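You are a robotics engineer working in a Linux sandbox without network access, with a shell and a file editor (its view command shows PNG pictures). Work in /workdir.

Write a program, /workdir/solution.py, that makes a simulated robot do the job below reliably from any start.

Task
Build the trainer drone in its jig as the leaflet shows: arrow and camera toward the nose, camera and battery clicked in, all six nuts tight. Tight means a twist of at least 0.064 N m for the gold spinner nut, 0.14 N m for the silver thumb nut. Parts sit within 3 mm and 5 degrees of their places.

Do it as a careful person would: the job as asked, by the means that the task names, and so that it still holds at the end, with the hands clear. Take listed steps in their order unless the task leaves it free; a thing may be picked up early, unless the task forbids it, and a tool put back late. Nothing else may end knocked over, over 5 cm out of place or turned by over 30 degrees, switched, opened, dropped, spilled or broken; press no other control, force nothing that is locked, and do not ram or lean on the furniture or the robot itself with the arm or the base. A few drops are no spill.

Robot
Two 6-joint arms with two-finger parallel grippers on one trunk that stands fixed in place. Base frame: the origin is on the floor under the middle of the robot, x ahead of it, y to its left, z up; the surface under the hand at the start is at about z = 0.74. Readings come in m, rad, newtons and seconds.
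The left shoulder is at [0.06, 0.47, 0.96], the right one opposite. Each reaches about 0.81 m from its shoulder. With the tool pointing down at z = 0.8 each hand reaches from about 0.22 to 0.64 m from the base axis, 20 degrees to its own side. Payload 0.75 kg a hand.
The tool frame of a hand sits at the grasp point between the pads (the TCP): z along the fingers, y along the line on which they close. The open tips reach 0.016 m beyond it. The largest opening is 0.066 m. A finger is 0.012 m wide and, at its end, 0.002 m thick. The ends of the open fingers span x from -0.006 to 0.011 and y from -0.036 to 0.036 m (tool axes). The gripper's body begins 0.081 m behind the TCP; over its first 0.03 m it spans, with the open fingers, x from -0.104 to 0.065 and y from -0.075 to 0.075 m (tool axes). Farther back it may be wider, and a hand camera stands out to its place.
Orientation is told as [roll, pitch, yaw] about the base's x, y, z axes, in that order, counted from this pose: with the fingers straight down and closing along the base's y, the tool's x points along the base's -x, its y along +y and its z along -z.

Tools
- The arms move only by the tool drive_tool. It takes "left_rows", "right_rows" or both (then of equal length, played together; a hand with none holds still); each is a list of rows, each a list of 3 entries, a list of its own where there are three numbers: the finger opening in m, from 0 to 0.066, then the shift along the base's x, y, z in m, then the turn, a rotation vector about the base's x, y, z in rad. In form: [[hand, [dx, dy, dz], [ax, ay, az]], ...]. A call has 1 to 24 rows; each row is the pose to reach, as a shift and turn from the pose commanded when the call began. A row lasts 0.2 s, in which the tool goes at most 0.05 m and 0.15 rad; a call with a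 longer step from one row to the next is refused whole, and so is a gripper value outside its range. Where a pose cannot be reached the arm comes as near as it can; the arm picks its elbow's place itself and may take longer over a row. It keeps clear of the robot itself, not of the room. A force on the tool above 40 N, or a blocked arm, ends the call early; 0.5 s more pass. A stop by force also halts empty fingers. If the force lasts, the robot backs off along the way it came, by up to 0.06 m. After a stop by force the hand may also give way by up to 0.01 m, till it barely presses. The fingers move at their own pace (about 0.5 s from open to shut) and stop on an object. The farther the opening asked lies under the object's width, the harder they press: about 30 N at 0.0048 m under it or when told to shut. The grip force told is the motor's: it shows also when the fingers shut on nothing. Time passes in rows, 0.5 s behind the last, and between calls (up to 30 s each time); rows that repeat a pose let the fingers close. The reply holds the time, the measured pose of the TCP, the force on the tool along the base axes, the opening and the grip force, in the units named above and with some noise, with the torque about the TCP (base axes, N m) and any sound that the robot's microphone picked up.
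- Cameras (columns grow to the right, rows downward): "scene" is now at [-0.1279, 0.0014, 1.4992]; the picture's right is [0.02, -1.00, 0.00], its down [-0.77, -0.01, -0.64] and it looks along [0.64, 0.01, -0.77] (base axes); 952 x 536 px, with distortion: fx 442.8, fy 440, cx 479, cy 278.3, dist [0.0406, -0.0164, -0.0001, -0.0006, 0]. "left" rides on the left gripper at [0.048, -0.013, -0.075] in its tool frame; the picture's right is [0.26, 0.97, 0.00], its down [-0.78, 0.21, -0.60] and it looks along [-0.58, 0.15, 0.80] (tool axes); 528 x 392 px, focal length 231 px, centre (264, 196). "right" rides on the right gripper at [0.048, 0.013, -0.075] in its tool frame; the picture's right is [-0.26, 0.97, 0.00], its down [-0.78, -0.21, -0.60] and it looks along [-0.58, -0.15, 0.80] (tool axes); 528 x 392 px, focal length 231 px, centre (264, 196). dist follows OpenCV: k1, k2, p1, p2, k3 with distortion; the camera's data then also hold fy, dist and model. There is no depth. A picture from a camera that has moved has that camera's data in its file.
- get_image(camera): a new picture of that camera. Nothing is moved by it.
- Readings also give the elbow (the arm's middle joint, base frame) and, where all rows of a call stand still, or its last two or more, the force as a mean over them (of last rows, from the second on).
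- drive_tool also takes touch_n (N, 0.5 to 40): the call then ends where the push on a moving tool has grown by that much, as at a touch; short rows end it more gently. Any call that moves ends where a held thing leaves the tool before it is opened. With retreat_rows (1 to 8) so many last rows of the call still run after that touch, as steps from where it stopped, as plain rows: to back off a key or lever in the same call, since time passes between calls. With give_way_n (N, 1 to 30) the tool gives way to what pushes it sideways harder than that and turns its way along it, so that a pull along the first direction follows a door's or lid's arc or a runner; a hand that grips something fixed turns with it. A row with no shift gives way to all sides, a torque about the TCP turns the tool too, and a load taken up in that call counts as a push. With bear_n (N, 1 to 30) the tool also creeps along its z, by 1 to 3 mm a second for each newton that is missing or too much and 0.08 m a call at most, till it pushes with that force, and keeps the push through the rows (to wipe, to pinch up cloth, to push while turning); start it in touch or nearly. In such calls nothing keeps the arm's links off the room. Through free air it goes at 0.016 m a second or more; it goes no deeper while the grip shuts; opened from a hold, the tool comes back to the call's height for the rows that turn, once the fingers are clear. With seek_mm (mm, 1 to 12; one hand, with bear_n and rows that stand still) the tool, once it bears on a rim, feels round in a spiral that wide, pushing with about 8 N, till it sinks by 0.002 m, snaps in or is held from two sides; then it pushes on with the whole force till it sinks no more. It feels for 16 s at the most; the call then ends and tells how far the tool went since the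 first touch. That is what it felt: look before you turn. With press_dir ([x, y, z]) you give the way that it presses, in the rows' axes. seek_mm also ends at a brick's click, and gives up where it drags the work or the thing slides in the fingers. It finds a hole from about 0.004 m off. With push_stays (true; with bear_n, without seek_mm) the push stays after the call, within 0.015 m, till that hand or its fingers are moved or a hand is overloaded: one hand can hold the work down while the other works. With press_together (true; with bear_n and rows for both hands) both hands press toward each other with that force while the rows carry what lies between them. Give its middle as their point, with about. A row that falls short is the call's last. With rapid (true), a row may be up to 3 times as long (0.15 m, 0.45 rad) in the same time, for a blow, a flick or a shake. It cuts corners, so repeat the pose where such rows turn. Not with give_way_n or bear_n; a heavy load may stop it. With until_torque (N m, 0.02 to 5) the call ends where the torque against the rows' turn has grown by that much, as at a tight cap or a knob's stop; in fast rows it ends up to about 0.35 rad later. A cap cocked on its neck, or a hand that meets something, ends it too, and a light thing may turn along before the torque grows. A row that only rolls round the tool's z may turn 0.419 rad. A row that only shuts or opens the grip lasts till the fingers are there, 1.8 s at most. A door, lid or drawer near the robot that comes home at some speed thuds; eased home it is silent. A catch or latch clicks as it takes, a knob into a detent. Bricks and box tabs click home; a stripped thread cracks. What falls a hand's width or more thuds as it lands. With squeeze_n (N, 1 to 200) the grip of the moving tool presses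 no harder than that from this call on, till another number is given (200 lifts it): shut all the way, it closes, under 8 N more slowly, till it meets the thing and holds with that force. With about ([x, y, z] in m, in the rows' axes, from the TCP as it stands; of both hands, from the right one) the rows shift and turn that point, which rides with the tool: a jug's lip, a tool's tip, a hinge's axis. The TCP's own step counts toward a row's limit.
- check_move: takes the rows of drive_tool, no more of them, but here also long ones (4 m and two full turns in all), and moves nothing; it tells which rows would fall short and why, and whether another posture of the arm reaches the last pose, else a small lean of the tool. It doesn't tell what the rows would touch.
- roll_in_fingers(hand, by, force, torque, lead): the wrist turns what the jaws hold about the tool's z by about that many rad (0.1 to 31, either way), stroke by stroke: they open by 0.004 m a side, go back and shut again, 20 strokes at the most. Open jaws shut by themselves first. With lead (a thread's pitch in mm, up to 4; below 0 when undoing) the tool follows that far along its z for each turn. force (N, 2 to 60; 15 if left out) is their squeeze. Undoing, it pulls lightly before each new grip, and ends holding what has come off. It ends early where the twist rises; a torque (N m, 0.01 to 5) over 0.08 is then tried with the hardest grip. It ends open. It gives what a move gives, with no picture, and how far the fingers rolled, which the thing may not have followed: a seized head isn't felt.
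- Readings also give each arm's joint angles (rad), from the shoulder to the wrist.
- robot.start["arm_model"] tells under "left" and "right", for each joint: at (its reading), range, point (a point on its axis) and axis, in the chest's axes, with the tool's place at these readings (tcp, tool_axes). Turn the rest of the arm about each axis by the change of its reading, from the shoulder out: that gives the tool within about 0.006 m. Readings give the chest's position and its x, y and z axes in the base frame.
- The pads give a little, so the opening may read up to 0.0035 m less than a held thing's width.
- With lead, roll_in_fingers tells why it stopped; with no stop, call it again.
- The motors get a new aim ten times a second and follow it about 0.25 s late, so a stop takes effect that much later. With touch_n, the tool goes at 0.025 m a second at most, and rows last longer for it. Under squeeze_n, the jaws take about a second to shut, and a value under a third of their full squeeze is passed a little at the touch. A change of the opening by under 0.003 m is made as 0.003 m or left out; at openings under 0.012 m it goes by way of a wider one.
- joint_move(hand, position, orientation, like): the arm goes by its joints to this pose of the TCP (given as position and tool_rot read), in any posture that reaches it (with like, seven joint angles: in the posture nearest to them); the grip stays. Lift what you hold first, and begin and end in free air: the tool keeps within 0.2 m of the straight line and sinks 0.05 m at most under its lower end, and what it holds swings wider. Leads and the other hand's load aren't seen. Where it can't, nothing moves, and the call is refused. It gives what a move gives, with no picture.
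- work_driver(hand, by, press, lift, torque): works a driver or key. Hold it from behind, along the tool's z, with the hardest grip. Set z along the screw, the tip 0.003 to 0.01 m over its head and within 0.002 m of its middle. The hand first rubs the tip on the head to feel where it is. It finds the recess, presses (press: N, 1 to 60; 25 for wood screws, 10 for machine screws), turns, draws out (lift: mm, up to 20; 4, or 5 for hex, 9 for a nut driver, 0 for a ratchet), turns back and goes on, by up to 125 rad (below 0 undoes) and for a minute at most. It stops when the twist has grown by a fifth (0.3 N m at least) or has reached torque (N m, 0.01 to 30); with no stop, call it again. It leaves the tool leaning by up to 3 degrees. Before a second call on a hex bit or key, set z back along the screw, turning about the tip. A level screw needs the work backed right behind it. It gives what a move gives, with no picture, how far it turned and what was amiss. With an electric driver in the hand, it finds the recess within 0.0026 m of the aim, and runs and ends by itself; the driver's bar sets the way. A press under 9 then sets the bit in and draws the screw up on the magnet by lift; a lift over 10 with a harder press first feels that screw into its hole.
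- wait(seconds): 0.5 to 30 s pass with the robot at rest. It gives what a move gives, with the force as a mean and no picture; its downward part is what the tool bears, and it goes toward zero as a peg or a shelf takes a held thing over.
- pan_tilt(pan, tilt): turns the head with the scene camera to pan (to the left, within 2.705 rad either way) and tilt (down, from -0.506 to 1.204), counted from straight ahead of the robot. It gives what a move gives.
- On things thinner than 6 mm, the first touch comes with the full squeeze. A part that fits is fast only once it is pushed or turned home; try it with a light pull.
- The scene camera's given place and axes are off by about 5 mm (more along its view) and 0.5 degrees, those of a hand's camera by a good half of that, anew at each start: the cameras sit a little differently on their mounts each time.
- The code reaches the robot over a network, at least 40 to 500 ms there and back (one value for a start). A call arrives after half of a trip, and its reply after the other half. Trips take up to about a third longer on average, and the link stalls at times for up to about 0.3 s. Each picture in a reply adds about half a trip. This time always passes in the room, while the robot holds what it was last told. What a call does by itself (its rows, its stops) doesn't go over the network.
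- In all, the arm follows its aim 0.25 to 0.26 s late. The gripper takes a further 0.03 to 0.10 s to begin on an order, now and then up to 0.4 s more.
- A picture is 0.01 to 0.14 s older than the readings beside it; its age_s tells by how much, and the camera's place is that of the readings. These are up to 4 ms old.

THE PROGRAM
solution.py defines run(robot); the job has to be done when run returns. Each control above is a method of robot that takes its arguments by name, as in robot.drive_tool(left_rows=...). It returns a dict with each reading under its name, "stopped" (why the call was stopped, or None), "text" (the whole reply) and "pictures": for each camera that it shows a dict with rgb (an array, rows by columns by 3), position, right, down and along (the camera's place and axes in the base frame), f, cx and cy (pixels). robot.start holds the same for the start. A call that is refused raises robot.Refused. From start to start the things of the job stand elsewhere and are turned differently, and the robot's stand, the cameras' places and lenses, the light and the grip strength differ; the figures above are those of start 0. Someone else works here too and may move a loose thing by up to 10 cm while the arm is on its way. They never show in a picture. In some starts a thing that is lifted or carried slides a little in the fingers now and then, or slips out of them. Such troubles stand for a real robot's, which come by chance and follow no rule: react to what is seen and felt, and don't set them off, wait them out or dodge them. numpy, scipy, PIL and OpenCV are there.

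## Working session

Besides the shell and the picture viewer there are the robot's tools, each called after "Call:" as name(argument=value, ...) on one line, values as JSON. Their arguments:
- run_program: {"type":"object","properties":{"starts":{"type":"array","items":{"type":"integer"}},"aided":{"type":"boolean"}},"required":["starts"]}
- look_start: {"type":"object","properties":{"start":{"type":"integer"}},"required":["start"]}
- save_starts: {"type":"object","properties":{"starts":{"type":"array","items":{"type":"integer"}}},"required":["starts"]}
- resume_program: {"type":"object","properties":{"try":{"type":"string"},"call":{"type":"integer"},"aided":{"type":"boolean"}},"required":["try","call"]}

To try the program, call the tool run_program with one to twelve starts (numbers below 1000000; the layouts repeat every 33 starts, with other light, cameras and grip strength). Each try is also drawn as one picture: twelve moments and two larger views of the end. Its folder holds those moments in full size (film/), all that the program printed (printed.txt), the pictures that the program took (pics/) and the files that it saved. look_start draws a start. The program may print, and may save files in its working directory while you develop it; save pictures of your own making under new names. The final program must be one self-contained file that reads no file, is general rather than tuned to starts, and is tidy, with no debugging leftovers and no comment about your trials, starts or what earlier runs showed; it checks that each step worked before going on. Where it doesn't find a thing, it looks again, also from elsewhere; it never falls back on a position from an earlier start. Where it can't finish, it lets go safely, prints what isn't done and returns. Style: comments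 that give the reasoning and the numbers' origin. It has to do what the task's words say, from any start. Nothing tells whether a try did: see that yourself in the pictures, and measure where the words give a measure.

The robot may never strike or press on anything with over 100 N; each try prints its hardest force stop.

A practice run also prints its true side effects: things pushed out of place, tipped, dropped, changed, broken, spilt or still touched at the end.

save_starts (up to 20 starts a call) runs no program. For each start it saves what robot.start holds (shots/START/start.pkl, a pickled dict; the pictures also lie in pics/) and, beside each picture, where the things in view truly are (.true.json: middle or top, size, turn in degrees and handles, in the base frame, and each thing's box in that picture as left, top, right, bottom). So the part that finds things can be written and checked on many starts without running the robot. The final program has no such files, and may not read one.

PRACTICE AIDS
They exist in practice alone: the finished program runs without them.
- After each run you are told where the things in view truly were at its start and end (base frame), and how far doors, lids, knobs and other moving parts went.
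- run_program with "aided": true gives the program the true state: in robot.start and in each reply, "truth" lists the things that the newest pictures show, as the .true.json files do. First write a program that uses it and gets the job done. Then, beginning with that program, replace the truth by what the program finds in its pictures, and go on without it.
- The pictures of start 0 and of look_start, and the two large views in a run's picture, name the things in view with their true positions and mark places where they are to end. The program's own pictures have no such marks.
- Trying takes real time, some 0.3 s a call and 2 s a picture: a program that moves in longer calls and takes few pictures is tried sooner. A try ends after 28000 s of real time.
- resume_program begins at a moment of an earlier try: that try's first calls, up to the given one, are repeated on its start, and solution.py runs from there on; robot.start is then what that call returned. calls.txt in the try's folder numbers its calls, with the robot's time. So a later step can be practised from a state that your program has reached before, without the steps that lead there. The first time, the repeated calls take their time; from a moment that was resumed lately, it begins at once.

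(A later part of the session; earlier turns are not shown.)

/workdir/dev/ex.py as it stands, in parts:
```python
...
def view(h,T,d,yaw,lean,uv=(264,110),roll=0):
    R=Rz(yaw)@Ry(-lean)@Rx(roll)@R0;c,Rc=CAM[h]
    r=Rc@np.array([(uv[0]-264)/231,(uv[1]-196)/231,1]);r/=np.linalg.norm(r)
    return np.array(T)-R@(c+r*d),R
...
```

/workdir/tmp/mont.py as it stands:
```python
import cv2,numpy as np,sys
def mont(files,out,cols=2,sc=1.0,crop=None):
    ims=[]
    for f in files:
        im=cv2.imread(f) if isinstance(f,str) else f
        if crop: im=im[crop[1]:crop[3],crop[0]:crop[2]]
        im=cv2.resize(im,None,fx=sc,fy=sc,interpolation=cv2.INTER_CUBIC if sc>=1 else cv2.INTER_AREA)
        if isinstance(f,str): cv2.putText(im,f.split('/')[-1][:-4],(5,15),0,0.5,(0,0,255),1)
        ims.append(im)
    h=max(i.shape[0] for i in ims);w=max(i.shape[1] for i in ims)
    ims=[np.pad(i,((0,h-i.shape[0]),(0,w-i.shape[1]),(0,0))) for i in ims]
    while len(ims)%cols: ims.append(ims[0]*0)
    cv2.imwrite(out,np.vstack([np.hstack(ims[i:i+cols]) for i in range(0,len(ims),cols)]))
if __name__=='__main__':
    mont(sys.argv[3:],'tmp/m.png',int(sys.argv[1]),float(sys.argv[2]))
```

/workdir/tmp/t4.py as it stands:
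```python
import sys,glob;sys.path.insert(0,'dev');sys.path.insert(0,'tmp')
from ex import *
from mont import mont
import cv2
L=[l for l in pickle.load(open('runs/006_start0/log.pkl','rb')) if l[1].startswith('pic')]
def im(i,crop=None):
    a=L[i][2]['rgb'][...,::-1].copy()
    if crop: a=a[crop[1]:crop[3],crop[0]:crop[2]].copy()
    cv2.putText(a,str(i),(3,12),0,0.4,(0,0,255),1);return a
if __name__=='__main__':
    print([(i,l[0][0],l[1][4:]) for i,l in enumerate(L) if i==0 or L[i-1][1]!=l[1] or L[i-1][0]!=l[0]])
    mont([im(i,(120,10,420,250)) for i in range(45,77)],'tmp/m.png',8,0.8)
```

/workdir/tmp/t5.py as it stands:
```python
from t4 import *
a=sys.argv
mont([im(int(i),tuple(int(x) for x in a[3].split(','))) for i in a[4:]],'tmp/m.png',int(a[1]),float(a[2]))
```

View /workdir/tmp/m2.png

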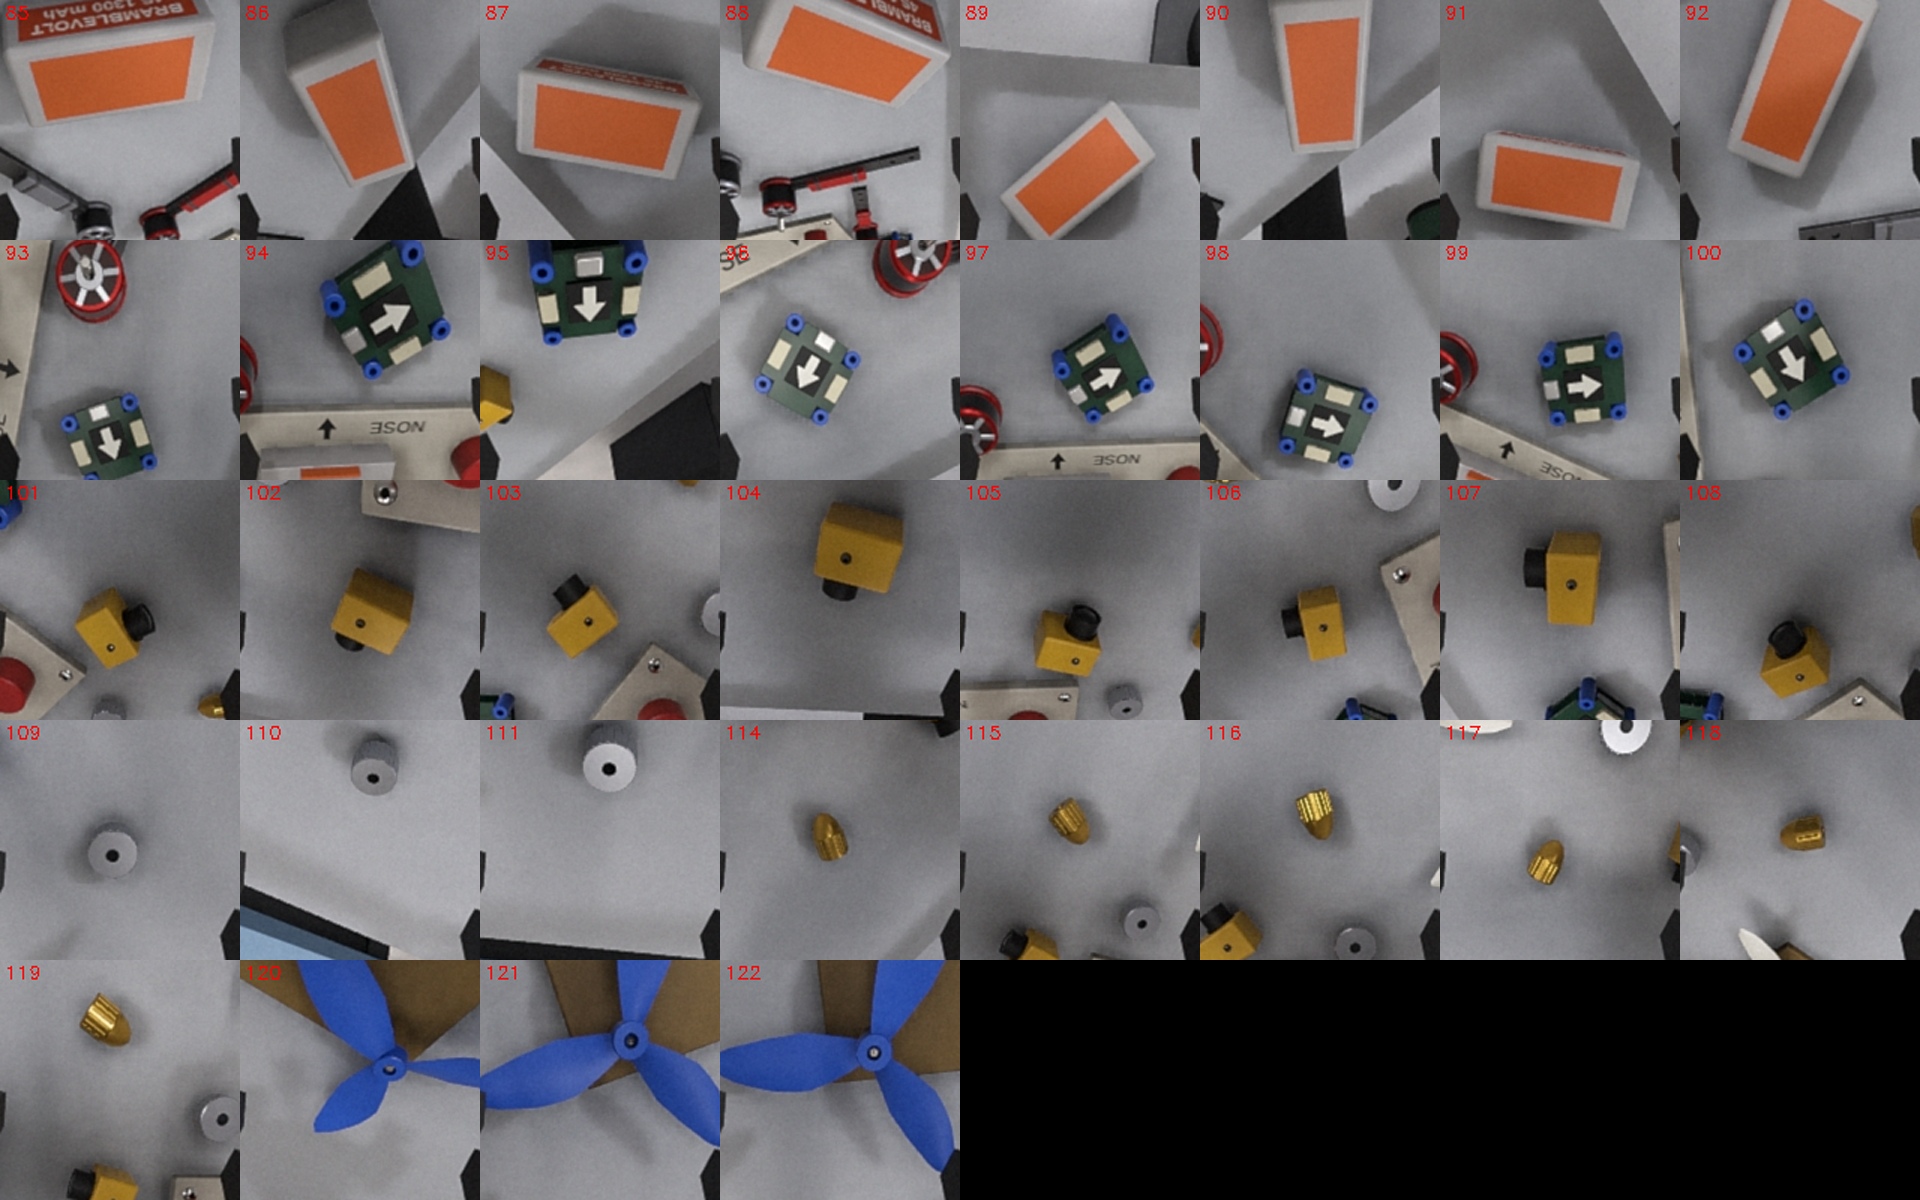

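```bash
cd /workdir; python3 tmp/t5.py 8 0.45 0,0,528,392 $(seq 1 44) >/dev/null; cp tmp/m.png tmp/m2.png
```

```text
(no output)
```

View /workdir/tmp/m2.png

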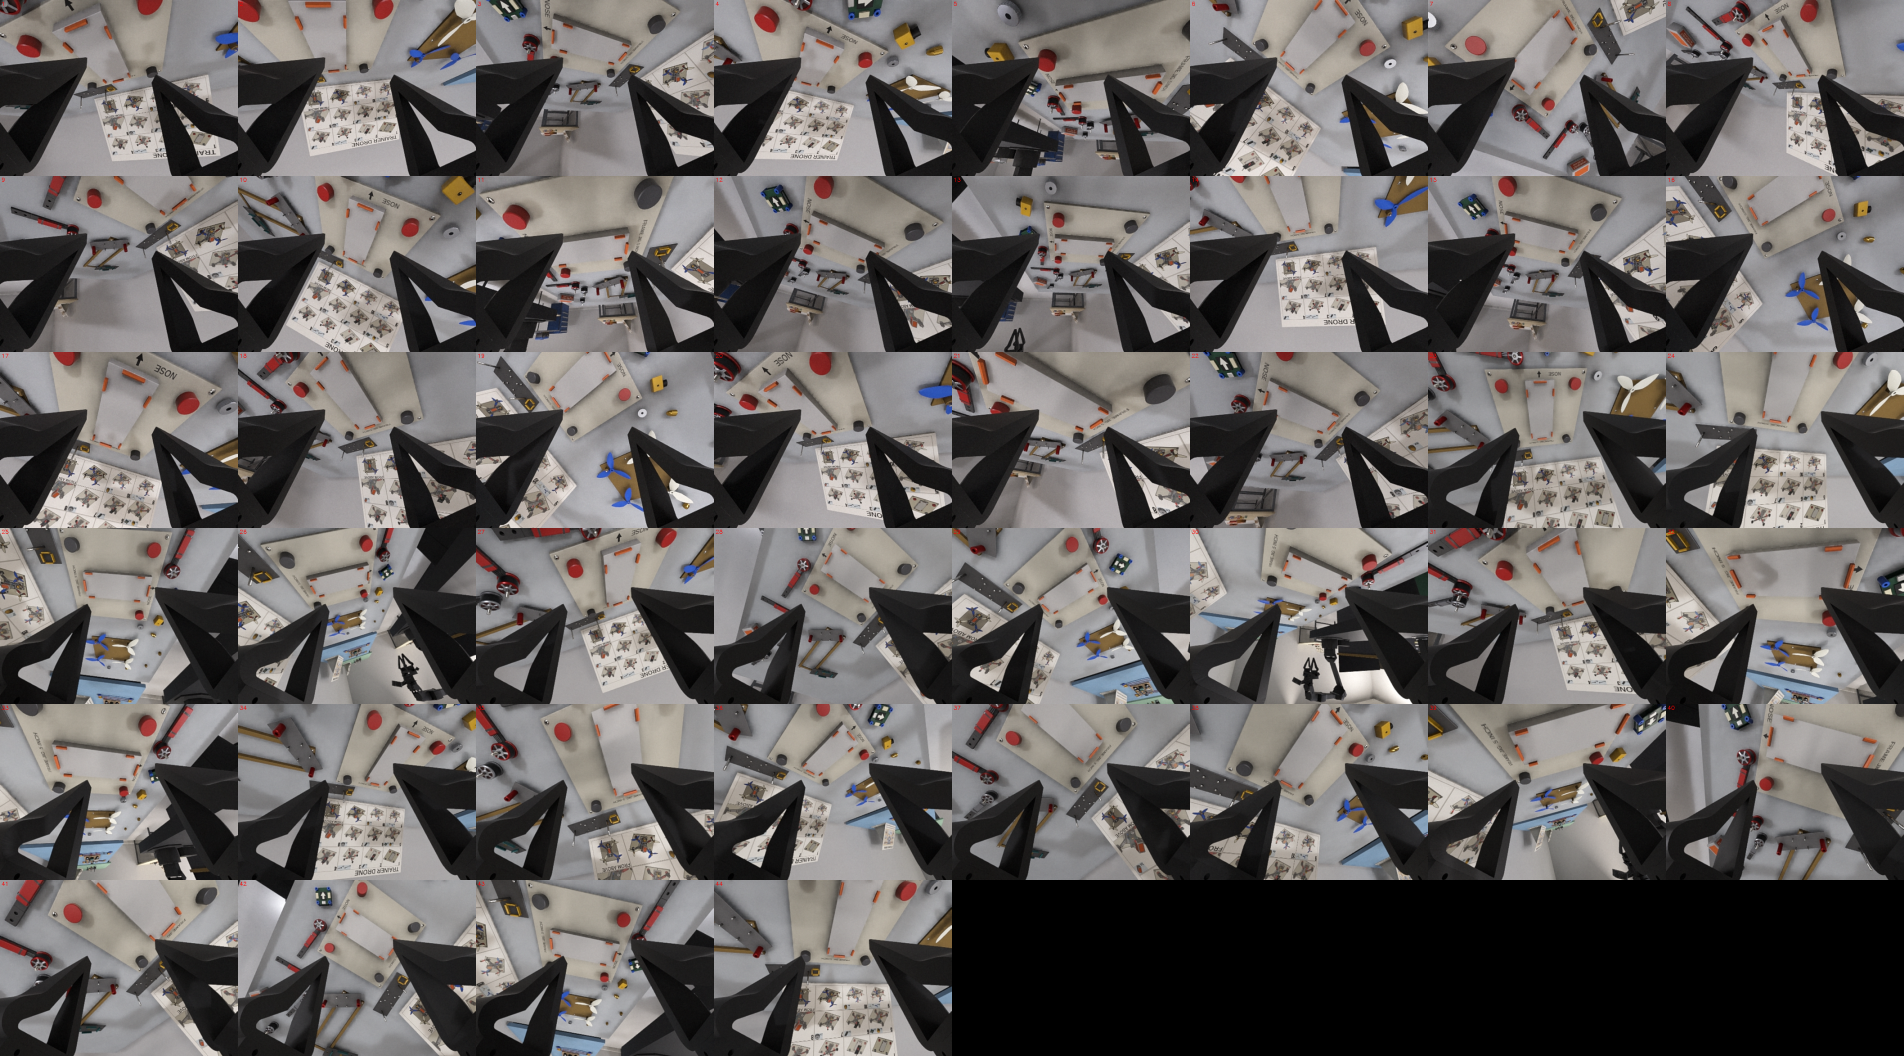

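```bash
cd /workdir; python3 tmp/t5.py 2 1.8 0,0,528,250 23 17 11 32 >/dev/null; cp tmp/m.png tmp/m2.png
```

```text
(no output)
```

View /workdir/tmp/m2.png

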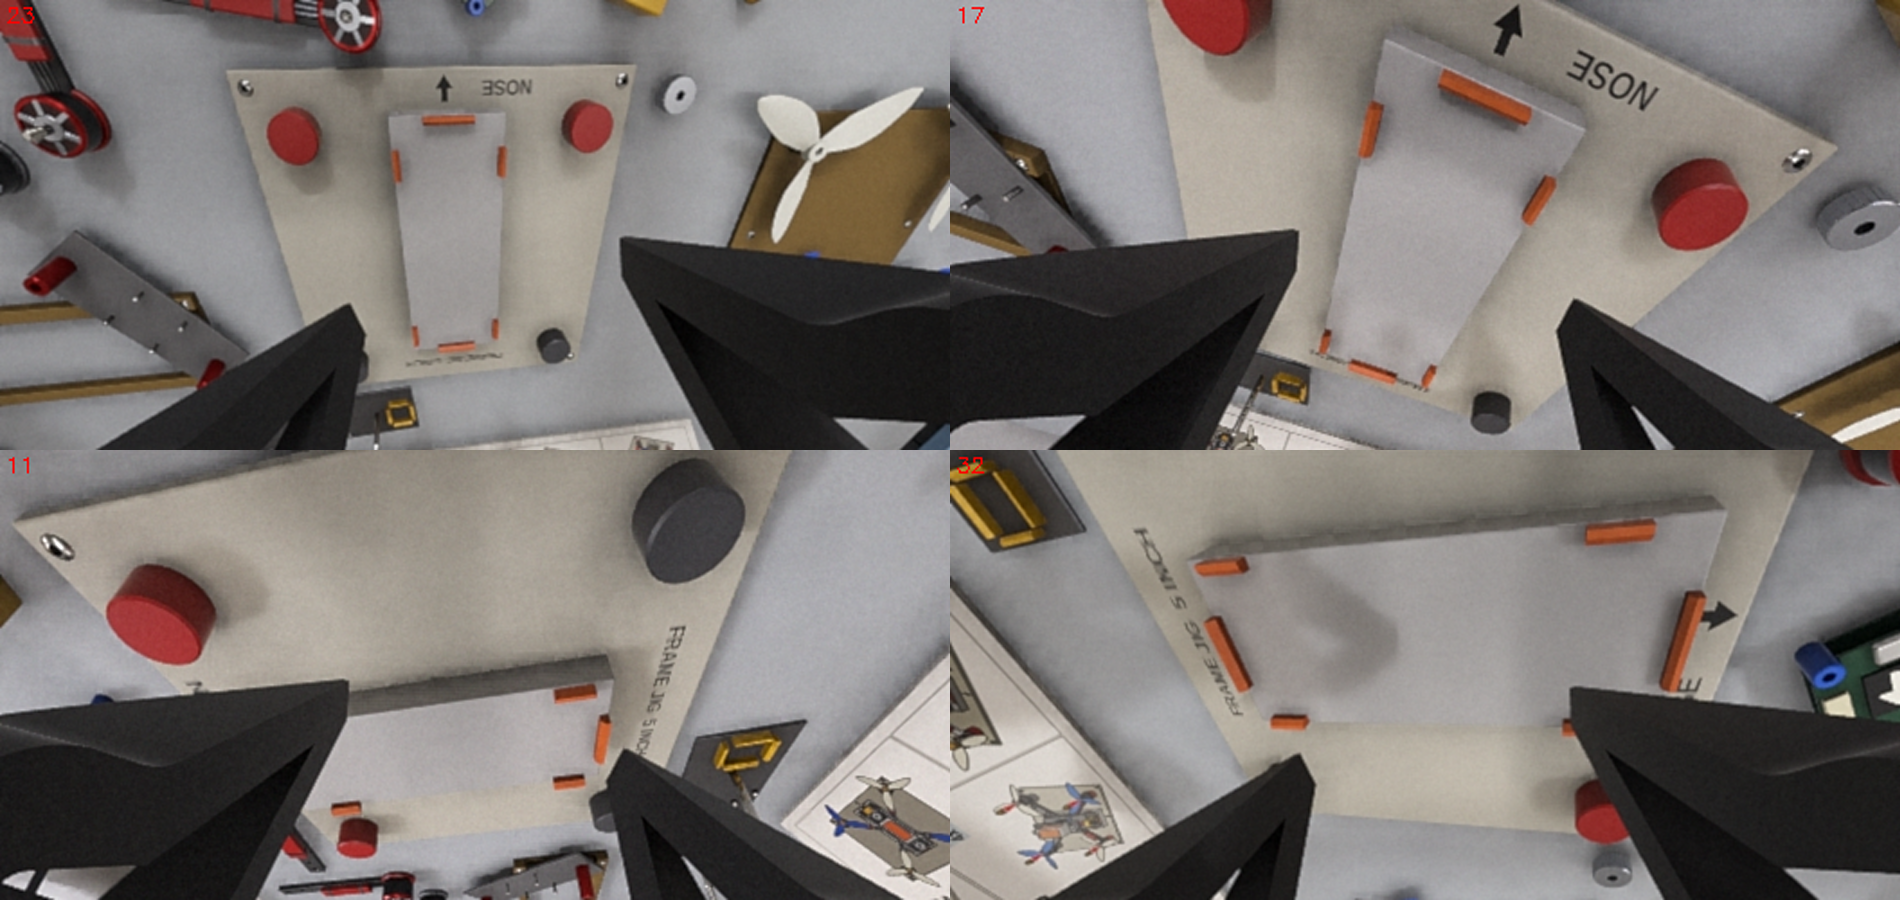

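```bash
cd /workdir; cat > dev/geo.py <<'E'
import math

import cv2
import numpy as np
from scipy.spatial.transform import Rotation

MM = 0.001
UP = np.array([0.0, 0.0, 1.0])


def rot_x(a):
    c, s = math.cos(a), math.sin(a)
    return np.array([[1.0, 0, 0], [0, c, -s], [0, s, c]])


def rot_y(a):
    c, s = math.cos(a), math.sin(a)
    return np.array([[c, 0, s], [0, 1.0, 0], [-s, 0, c]])


def rot_z(a):
    c, s = math.cos(a), math.sin(a)
    return np.array([[c, -s, 0], [s, c, 0], [0, 0, 1.0]])


def rot(vector):
    return cv2.Rodrigues(np.array(vector, float))[0]


def turn_of(R):
    return Rotation.from_matrix(R[:3, :3]).as_rotvec()


def pose(R=None, p=(0, 0, 0)):
    T = np.eye(4)
    if R is not None:
        T[:3, :3] = R
    T[:3, 3] = p
    return T


def inv(T):
    return pose(T[:3, :3].T, -T[:3, :3].T @ T[:3, 3])


def apply(T, points):
    return np.asarray(points) @ T[:3, :3].T + T[:3, 3]


def shifted(T, d):
    return pose(T[:3, :3], T[:3, 3] + d)


def turned(T, R, centre):
    """T turned by R about a point, both given in T's parent frame."""
    return pose(R @ T[:3, :3], R @ (T[:3, 3] - centre) + centre)


def yaw_of(T):
    return math.atan2(T[1, 0] - T[0, 1], T[0, 0] + T[1, 1])


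def tilt_of(T):
    return math.acos(min(1.0, max(-1.0, T[2, 2])))


def wrap(a, period=2 * math.pi):
    return (a + period / 2) % period - period / 2


def norm(v):
    return np.linalg.norm(v, axis=-1)


def unit(v):
    return v / np.maximum(norm(v), 1e-12)[..., None]
E
cat > dev/shape.py <<'E'
from geo import *
#--
SIDES = 20


def loft(low, high, paint, smooth=False):
    """A convex solid between two anticlockwise rings of corners, given in mm."""
    return np.array(low, float) * MM, np.array(high, float) * MM, paint, smooth


def prism(outline, z0, z1, paint):
    return loft([(x, y, z0) for x, y in outline], [(x, y, z1) for x, y in outline], paint)


def box(x0, x1, y0, y1, z0, z1, paint):
    x0, x1, y0, y1 = min(x0, x1), max(x0, x1), min(y0, y1), max(y0, y1)
    return prism([(x0, y0), (x1, y0), (x1, y1), (x0, y1)], z0, z1, paint)


def rod(x, y, z0, z1, r, paint, top=None, sides=SIDES):
    """A cylinder or, with another radius at the top, a cone. Its flats straddle the true circle."""
    a = np.arange(sides) * 2 * math.pi / sides
    k = 2 / (1 + math.cos(math.pi / sides))
    low, high = ([(x + k * q * math.cos(t), y + k * q * math.sin(t), z) for t in a]
                 for q, z in ((r, z0), (top or r, z1)))
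    return loft(low, high, paint, True)


def wall(inner, outer, half, z0, z1, bevel, paint, mid=0.0):
    """A locating wall across +x whose inner top edge is bevelled into a lead-in."""
    s = math.copysign(1, outer - inner)
    section = [(inner, z0), (outer, z0), (outer, z1), (inner + s * bevel, z1), (inner, z1 - bevel)][::int(s)]
    return loft([(x, mid + half, z) for x, z in section], [(x, mid - half, z) for x, z in section], paint)


def moved(solids, T):
    return [(apply(T, low), apply(T, high), paint, smooth) for low, high, paint, smooth in solids]


def spun(solids, degrees):
    return moved(solids, pose(rot_z(math.radians(degrees))))


class Shape:
    """Convex solids, laid out in flat arrays for ray casting and for listing their edges."""

    def __init__(self, solids):
        self.solids = solids
        self.paint = np.array([s[2] for s in solids])
        self.normals = np.zeros((len(solids), SIDES + 2, 3))
        self.offsets = np.ones((len(solids), SIDES + 2))
        edges, balls = [], []
        for i, (low, high, _, smooth) in enumerate(solids):
            n = len(low)
            low2, high2 = np.roll(low, -1, 0), np.roll(high, -1, 0)
            side = unit(np.cross(high2 - low, high - low2))
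            below, above = -unit(np.cross(low, low2).sum(0)), unit(np.cross(high, high2).sum(0))
            self.normals[i, :n + 2] = np.vstack([side, below, above])
            corners = np.vstack([low, high])
            self.offsets[i, :n + 2] = (corners @ self.normals[i, :n + 2].T).max(0)
            middle = (corners.min(0) + corners.max(0)) / 2
            balls.append([*middle, norm(corners - middle).max()])
            for a, b, other, sharp in ((low, low2, below, 1), (high, high2, above, 1),
                                       (low, high, np.roll(side, 1, 0), not smooth)):
                edges.append(np.hstack([a, b, side, np.broadcast_to(other, (n, 3)), np.tile([sharp, i], (n, 1))]))
        edges, self.balls = np.vstack(edges), np.array(balls)
        self.a, self.b, self.n1, self.n2 = (edges[:, k:k + 3] for k in (0, 3, 6, 9))
        self.sharp, self.owner = edges[:, 12] > 0, edges[:, 13].astype(int)
        self.low, self.high = self.a.min(0), np.maximum(self.a, self.b).max(0)
        self.middle = (self.low + self.high) / 2
        self.radius = norm(self.high - self.middle)

    def cast(self, origin, rays):
        """How far each unit ray gets before it meets a solid, and which solid that is (-1: none)."""
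        to = self.balls[:, :3] - origin
        ray, solid = np.nonzero((to ** 2).sum(1) - (rays @ to.T) ** 2 < self.balls[:, 3] ** 2)
        slope = np.einsum('pkj,pj->pk', self.normals[solid], rays[ray])
        slope[slope == 0] = 1e-12
        t = (self.offsets - self.normals @ origin)[solid] / slope
        enter, leave = np.where(slope < 0, t, 0).max(1), np.where(slope > 0, t, np.inf).min(1)
        order = np.flatnonzero(enter < leave)
        order = order[np.argsort(-enter[order])]
        far, which = np.full(len(rays), np.inf), np.full(len(rays), -1)
        far[ray[order]], which[ray[order]] = enter[order], solid[order]
        return far, which

    def distance(self, points):
        """The distance of each point from the nearest solid, a little short near corners."""
        return (np.einsum('skj,pj->psk', self.normals, points) - self.offsets).max(2).min(1)
E
cat > tmp/t6.py <<'E'
from t4 import *
# colour cast / exposure constancy
for i in [0]+list(range(1,126,5)):
    c=L[i][2];a=c['rgb'].astype(float)
    s=(a.max(2)-a.min(2))/(a.max(2)+1);m=(s<0.15)&(a.mean(2)>90)
    f=a[330:380,10:40] if L[i][0]=='right' else a[330:380,490:520]
    print(i,L[i][0][0],np.median(a[m],0),a.mean().round(),np.percentile(a.mean(2),[90]).round(),np.median(f.reshape(-1,3),0),c['age_s'])
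E
python3 tmp/t6.py
```

```text
0 s [152. 156. 162.] 113.0 [168.] [133. 139. 147.] 0.014
1 l [152. 148. 147.] 109.0 [165.] [19. 19. 19.] 0.037
6 l [164. 162. 161.] 119.0 [181.] [28. 27. 27.] 0.03
11 l [162. 157. 152.] 108.0 [173.] [21. 20. 20.] 0.047
16 l [152. 149. 150.] 109.0 [167.] [27. 25. 25.] 0.021
21 l [156. 151. 150.] 108.0 [171.] [22.5 21.  21. ] 0.035
26 r [161. 158. 154.] 101.0 [172.] [38. 37. 37.] 0.028
31 r [153. 151. 150.] 108.0 [165.] [24. 23. 23.] 0.032
36 r [164. 162. 159.] 114.0 [171.] [18. 17. 17.] 0.024
41 r [157. 155. 155.] 112.0 [171.] [26. 25. 24.] 0.047
46 r [137. 137. 138.] 98.0 [157.] [25. 23. 23.] 0.027
51 r [149. 148. 149.] 109.0 [175.] [30. 29. 28.] 0.03
56 r [153. 153. 155.] 104.0 [171.] [20. 19. 18.] 0.034
61 r [153. 153. 153.] 88.0 [165.] [18. 17. 17.] 0.026
66 r [152. 152. 155.] 108.0 [163.] [22. 22. 22.] 0.03
71 r [141. 141. 143.] 93.0 [158.] [19. 19. 19.] 0.046
76 r [153. 154. 156.] 108.0 [176.] [16. 15. 16.] 0.025
81 r [127. 126. 127.] 94.0 [167.] [20. 19. 20.] 0.024
86 r [141. 140. 143.] 86.0 [159.] [25. 24. 25.] 0.049
91 r [142. 142. 145.] 99.0 [161.] [29. 29. 29.] 0.021
96 r [154. 152. 151.] 96.0 [167.] [20. 20. 20.] 0.047
101 l [139. 137. 136.] 96.0 [155.] [23. 21. 21.] 0.026
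106 l [142. 140. 141.] 93.0 [159.] [18. 18. 18.] 0.021
111 l [151. 150. 152.] 111.0 [162.] [23. 23. 24.] 0.029
116 l [144. 143. 146.] 97.0 [162.] [20. 19. 19.] 0.017
121 l [148. 147. 151.] 104.0 [160.] [23. 23. 23.] 0.031
```

```bash
cd /workdir; cat > dev/view.py <<'E'
from shape import *
from paints import *
#--


class View:
    """A picture as from a pinhole camera at pose T, with colours relative to the bare table's."""

    def __init__(self, picture, white, T=None):
        rgb = picture['rgb']
        self.f, self.centre = picture['f'], np.array([picture['cx'], picture['cy']]) - 0.5
        if 'dist' in picture:
            K = np.array([[self.f, 0, self.centre[0]], [0, picture['fy'], self.centre[1]], [0, 0, 1]])
            pinhole = K.copy()
            pinhole[1, 1] = self.f
            maps = cv2.initUndistortRectifyMap(K, np.array(picture['dist'], float), None, pinhole,
                                               rgb.shape[1::-1], cv2.CV_32FC1)
            rgb = cv2.remap(rgb, *maps, cv2.INTER_CUBIC, borderMode=cv2.BORDER_REPLICATE)
        self.image = (rgb / white).astype(np.float32)
        self.size = np.array(rgb.shape[1::-1])
        self.T = camera_pose(picture) if T is None else T
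        self.covered = np.zeros(rgb.shape[:2], np.uint8)

    @property
    def eye(self):
        return self.T[:3, 3]

    def pixels(self, points):
        c = (points - self.eye) @ self.T[:3, :3]
        return c[..., :2] / np.maximum(c[..., 2:], 1e-4) * self.f + self.centre

    def rays(self, uv):
        xy = (np.asarray(uv, float) - self.centre) / self.f
        return unit(np.concatenate([xy, np.ones_like(xy[..., :1])], -1)) @ self.T[:3, :3].T

    def at_height(self, uv, z):
        d = self.rays(uv)
        return self.eye + d * (z - self.eye[2]) / np.minimum(d[..., 2:], -1e-3)

    def shows(self, uv, margin=2):
        inside = np.all((uv >= margin) & (uv <= self.size - 1 - margin), -1)
        u, v = np.moveaxis(np.clip(np.rint(uv), 0, self.size - 1).astype(int), -1, 0)
        return inside & (self.covered[v, u] == 0)

    def colours(self, uv):
        """The colours at a table of image points (rows, columns, 2)."""
        return cv2.remap(self.image, uv.astype(np.float32), None, cv2.INTER_LINEAR, borderMode=cv2.BORDER_REPLICATE)

    def cast(self, bodies, uv):
        """For each pixel: the distance, the body and its solid (-1: none), and the paint seen there."""
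        rays = self.rays(uv)
        far = np.full(len(rays), np.inf)
        body, solid, paint = (np.full(len(rays), v) for v in (-1, -1, UNKNOWN))
        for i, (shape, T) in enumerate(bodies):
            to = apply(T, shape.middle) - self.eye
            near = np.flatnonzero(to @ to - (rays @ to) ** 2 < shape.radius ** 2)
            if len(near):
                t, which = shape.cast(apply(inv(T), self.eye), rays[near] @ T[:3, :3])
                hit = t < far[near]
                near, which = near[hit], which[hit]
                far[near], body[near], solid[near], paint[near] = t[hit], i, which, shape.paint[which]
        return far, body, solid, paint


def camera_pose(picture):
    axes = np.array([picture[k] for k in ('right', 'down', 'along')], float).T
    u, _, vt = np.linalg.svd(axes)
    return pose(u @ vt, picture['position'])


class Outline:
    """Points along the edges of a shape that a view should show, and the image edges found across them."""

    def __init__(self, view, shape, T, others, most):
        eye = apply(inv(T), view.eye)
        front1, front2 = (((eye - shape.a) * n).sum(1) > 0 for n in (shape.n1, shape.n2))
        edge = np.flatnonzero((front1 != front2) | (front1 & shape.sharp))
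        a, b = (view.pixels(apply(T, p[edge])) for p in (shape.a, shape.b))
        length = np.minimum(norm(b - a), 600.0) * np.all((np.maximum(a, b) > 0) & (np.minimum(a, b) < view.size), 1)
        ends = np.cumsum(length)
        step = max(1.5, ends[-1] / (3 * most))
        at = np.arange(step / 2, ends[-1], step)
        k = np.searchsorted(ends, at)
        edge, share = edge[k], 1 - (ends[k] - at) / length[k]
        points = shape.a[edge] + (shape.b - shape.a)[edge] * share[:, None]
        across = unit((b - a)[k] @ [[0, -1], [1, 0]])
        uv = view.pixels(apply(T, points))
        keep = np.flatnonzero(view.shows(uv))
        sides = np.vstack([uv[keep] + s * across[keep] for s in (-0.3, 0.3)])
        _, body, solid, paint = (x.reshape(2, -1) for x in view.cast([(shape, T)] + others, sides))
        own = (body == 0) & (solid == shape.owner[edge[keep]])
        keep, paint = keep[own.any(0)], paint[:, own.any(0)]
        self.view, self.paints, self.step = view, paint, step
        self.edge, self.share = edge[keep], share[keep]
        self.points, self.uv, self.across = points[keep], uv[keep], across[keep]
        self.weight = CONTRAST[paint[0], paint[1]]

    def search(self, reach):
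        """Keeps, for each point, the few image edges within reach whose two sides suit its paints best."""
        offsets = np.arange(-2 * reach - 4, 2 * reach + 5) / 2
        line = self.uv[:, None] + offsets[:, None] * self.across[:, None]
        along = (self.across @ [[0, -1], [1, 0]])[:, None]
        profile = sum(self.view.colours(line + s * along) for s in (-1, 0, 1)) / 3
        slope = norm(profile[:, 5:-1] + profile[:, 4:-2] - profile[:, 2:-4] - profile[:, 1:-5]) / 2
        before, here, after = slope[:, :-2], slope[:, 1:-1], slope[:, 2:]
        peak = (here > before) & (here >= after) & self.view.shows(line[:, 4:-4], 1)
        where = offsets[4:-4] + 0.25 * (after - before) / np.maximum(2 * here - before - after, 1e-6)
        behind, ahead = profile[:, 1:-7], profile[:, 7:-1]
        strength = (here / (0.15 + (behind + ahead).mean(2) / 2)) ** 2
        worth = peak * strength / (strength + 0.15 ** 2)
        worth *= suits(behind, self.paints[0][:, None]) * suits(ahead, self.paints[1][:, None])
        best = np.argsort(-worth, 1)[:, :4]
        self.worth, self.found = np.take_along_axis(worth, best, 1), np.take_along_axis(where, best, 1)
        self.found[self.worth == 0] = 0

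    def pull(self, points, spread):
        """The mean gap from each projected point to the image edges near it, and the trust in it (0 to 1)."""
        gaps = self.found - ((self.view.pixels(points) - self.uv) * self.across).sum(1)[:, None]
        w = self.worth * np.exp(-0.5 * (gaps / spread) ** 2)
        total = w.sum(1)
        return (w * gaps).sum(1) / (total + 1e-9), total / (total + 0.15)

    def jacobian(self, points, centre):
        """How far the points move across their edges (px) for a shift and a turn about a centre."""
        c = (points - self.view.eye) @ self.view.T[:3, :3]
        g = np.column_stack([self.across, -(self.across * c[:, :2]).sum(1) / c[:, 2]]) * self.view.f / c[:, 2:]
        g = g @ self.view.T[:3, :3].T
        return np.hstack([g, np.cross(points - centre, g)])


def fit(views, shape, T, others, sd, reaches=(6, 3, 2), most=300, prior=None):
    """Moves a shape from pose T onto the image edges.

    sd (shifts, then turns, in the world's axes) is how far it is expected to lie from the prior pose.
    Returns the pose, the share of its outline that was found, and that outline's length in px.
    """
    prior = T if prior is None else prior
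    stiffness = np.diag(1 / np.square(sd))
    match = length = 0.0
    for reach in reaches:
        outlines = [o for o in (Outline(v, shape, T, others, most) for v in views) if len(o.uv) > 5]
        if not outlines:
            return T, 0.0, 0.0
        for o in outlines:
            o.search(reach)
        for spread in np.geomspace(0.6 * reach, max(0.6, 0.2 * reach), 5):
            centre = apply(T, shape.middle)
            away = np.r_[centre - apply(prior, shape.middle), turn_of(T[:3, :3] @ prior[:3, :3].T)]
            H, g, match, length = stiffness.copy(), -stiffness @ away, 0.0, 0.0
            for o in outlines:
                points = apply(T, o.points)
                gap, trust = o.pull(points, spread)
                J = o.jacobian(points, centre)
                # Neighbouring points share their errors: some 6 px of edge count as one measurement.
                w = trust * o.weight * min(1.0, o.step / 6) / (0.7 * spread) ** 2
                H += J.T @ (J * w[:, None])
                g += J.T @ (gap * w)
                match += trust @ o.weight * o.step
                length += o.weight.sum() * o.step
            d = np.linalg.solve(H, g)
            T = shifted(turned(T, rot(d[3:]), centre), d[:3])
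    return T, match / max(length, 1e-6), length
E
cat > dev/paints.py <<'E'
import numpy as np
NAMES='UNKNOWN BEIGE GREY ORANGE RED SLATE CARBON STEEL YELLOW BLACK TEAL BLUE GREEN WHITE GOLD WOOD SILVER CLAMP CREAM CASE LABEL CRIMSON'.split()
for i,n in enumerate(NAMES): globals()[n]=i
CONTRAST=1-0.7*np.eye(len(NAMES))
def suits(c,p): return 1.0
E
cat > dev/pm.py <<'E'
# parametric models for measurement
from view import *
def jig(p):
    h=p['H'];b=p['b']
    S=[box(-p['ax'],p['ax2'],-p['ay'],p['ay'],0,b,BEIGE),box(-p['px0'],p['px1'],-p['py'],p['py'],b,h,GREY)]
    for sx in(-1,1):
        for sy in(-1,1): S.append(rod(sx*p['m'],sy*p['m'],b,p['ph'],p['pr'],RED if sx<0 else SLATE))
    w=lambda i,half,mid=0:[wall(i,i+p['tw'],half,h,h+p['th'],p['tb'],ORANGE,mid)]
    S+=w(p['t1'],p['te'])+spun(w(p['t0'],p['te']),180)
    for x in(-p['tx0'],p['tx1']): S+=spun(w(p['ty'],p['ts'],-x),90)+spun(w(p['ty'],p['ts'],x),-90)
    return S
JIG=dict(ax=110,ax2=110,ay=110,b=8,H=22,px0=92,px1=72,py=33,m=80,ph=22,pr=12,tw=3.5,th=4,tb=1.5,t1=66,t0=86,te=13,ts=8,tx0=65,tx1=58,ty=28.5)
E
cat > dev/dbg.py <<'E'
from view import *
import pickle,sys,glob
sys.path.insert(0,'/workdir/tmp')
from mont import mont
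np.set_printoptions(precision=4,suppress=True,linewidth=200)
def draw(view,bodies,sc=2,crop=None,others=[],label='',pad=12):
    im=np.clip(view.image[...,::-1]*165,0,255).astype(np.uint8)
    O=[Outline(view,s,T,[b for b in bodies if b[1] is not T]+others,1500) for s,T in bodies]
    if crop=='auto':
        uv=np.vstack([o.uv for o in O]+[np.zeros((0,2))])
        crop=None if len(uv)==0 else np.r_[np.maximum(uv.min(0)-pad,0),np.minimum(uv.max(0)+pad,view.size)].astype(int)
    if crop is None: crop=(0,0,*view.size)
    if sc>20: sc=sc/max(crop[2]-crop[0],crop[3]-crop[1])
    im=cv2.resize(im[crop[1]:crop[3],crop[0]:crop[2]],None,fx=sc,fy=sc,interpolation=cv2.INTER_CUBIC)
    for o,col in zip(O,[(0,255,0),(255,0,255),(255,255,0),(0,255,255)]*9):
        for u in o.uv:
            u=np.rint((u-crop[:2]+0.5)*sc-0.5).astype(int)
            if 0<=u[0]<im.shape[1] and 0<=u[1]<im.shape[0]: im[u[1],u[0]]=col; im[u[1],u[0]-1]=col if sc>3 else im[u[1],u[0]-1]
    cv2.putText(im,str(label),(3,12),0,0.4,(0,0,255),1)
    return im
def loadpics(run):
    return [l for l in pickle.load(open(glob.glob(f'/workdir/runs/{run}*')[0]+'/log.pkl','rb')) if l[1].startswith('pic')]
def finger_cover(L,h):
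    a=np.max([l[2]['rgb'].max(2) for l in L if l[0]==h],0);m=(np.percentile([l[2]['rgb'].max(2) for l in L if l[0]==h],80,axis=0)<75).astype(np.uint8)
    m=cv2.morphologyEx(m,cv2.MORPH_CLOSE,np.ones((9,9)));return cv2.dilate(m,np.ones((7,7)))
E
cat > tmp/t7.py <<'E'
import sys;sys.path.insert(0,'dev')
from dbg import *;from pm import *
import time
L=loadpics('006');S=Shape(jig(JIG));T=pose(None,[0.508,-0.045,0.74])
cov={h:finger_cover(L,h) for h in('left','right')}
ims=[]
v=View(L[0][2],np.array([152,156,162.]));t=time.time();T,m,n=fit([v],S,T,[],[.02,.02,1e-4,1e-4,1e-4,.05],(8,4,2));print(T[:3,3],m,n,time.time()-t)
ims.append(draw(v,[(S,T)],600,'auto'))
for i in (23,17,11,32,6):
    v=View(L[i][2],np.array([152,152,154.]));v.covered=cov[L[i][0]]
    ims.append(draw(v,[(S,T)],1.2,(0,0,528,300)))
mont(ims,'tmp/m.png',3)
E
python3 tmp/t7.py
```

```text
[ 0.518  -0.0464  0.74  ] 0.5165572422587889 977.6999999999999 0.01860642433166504
```

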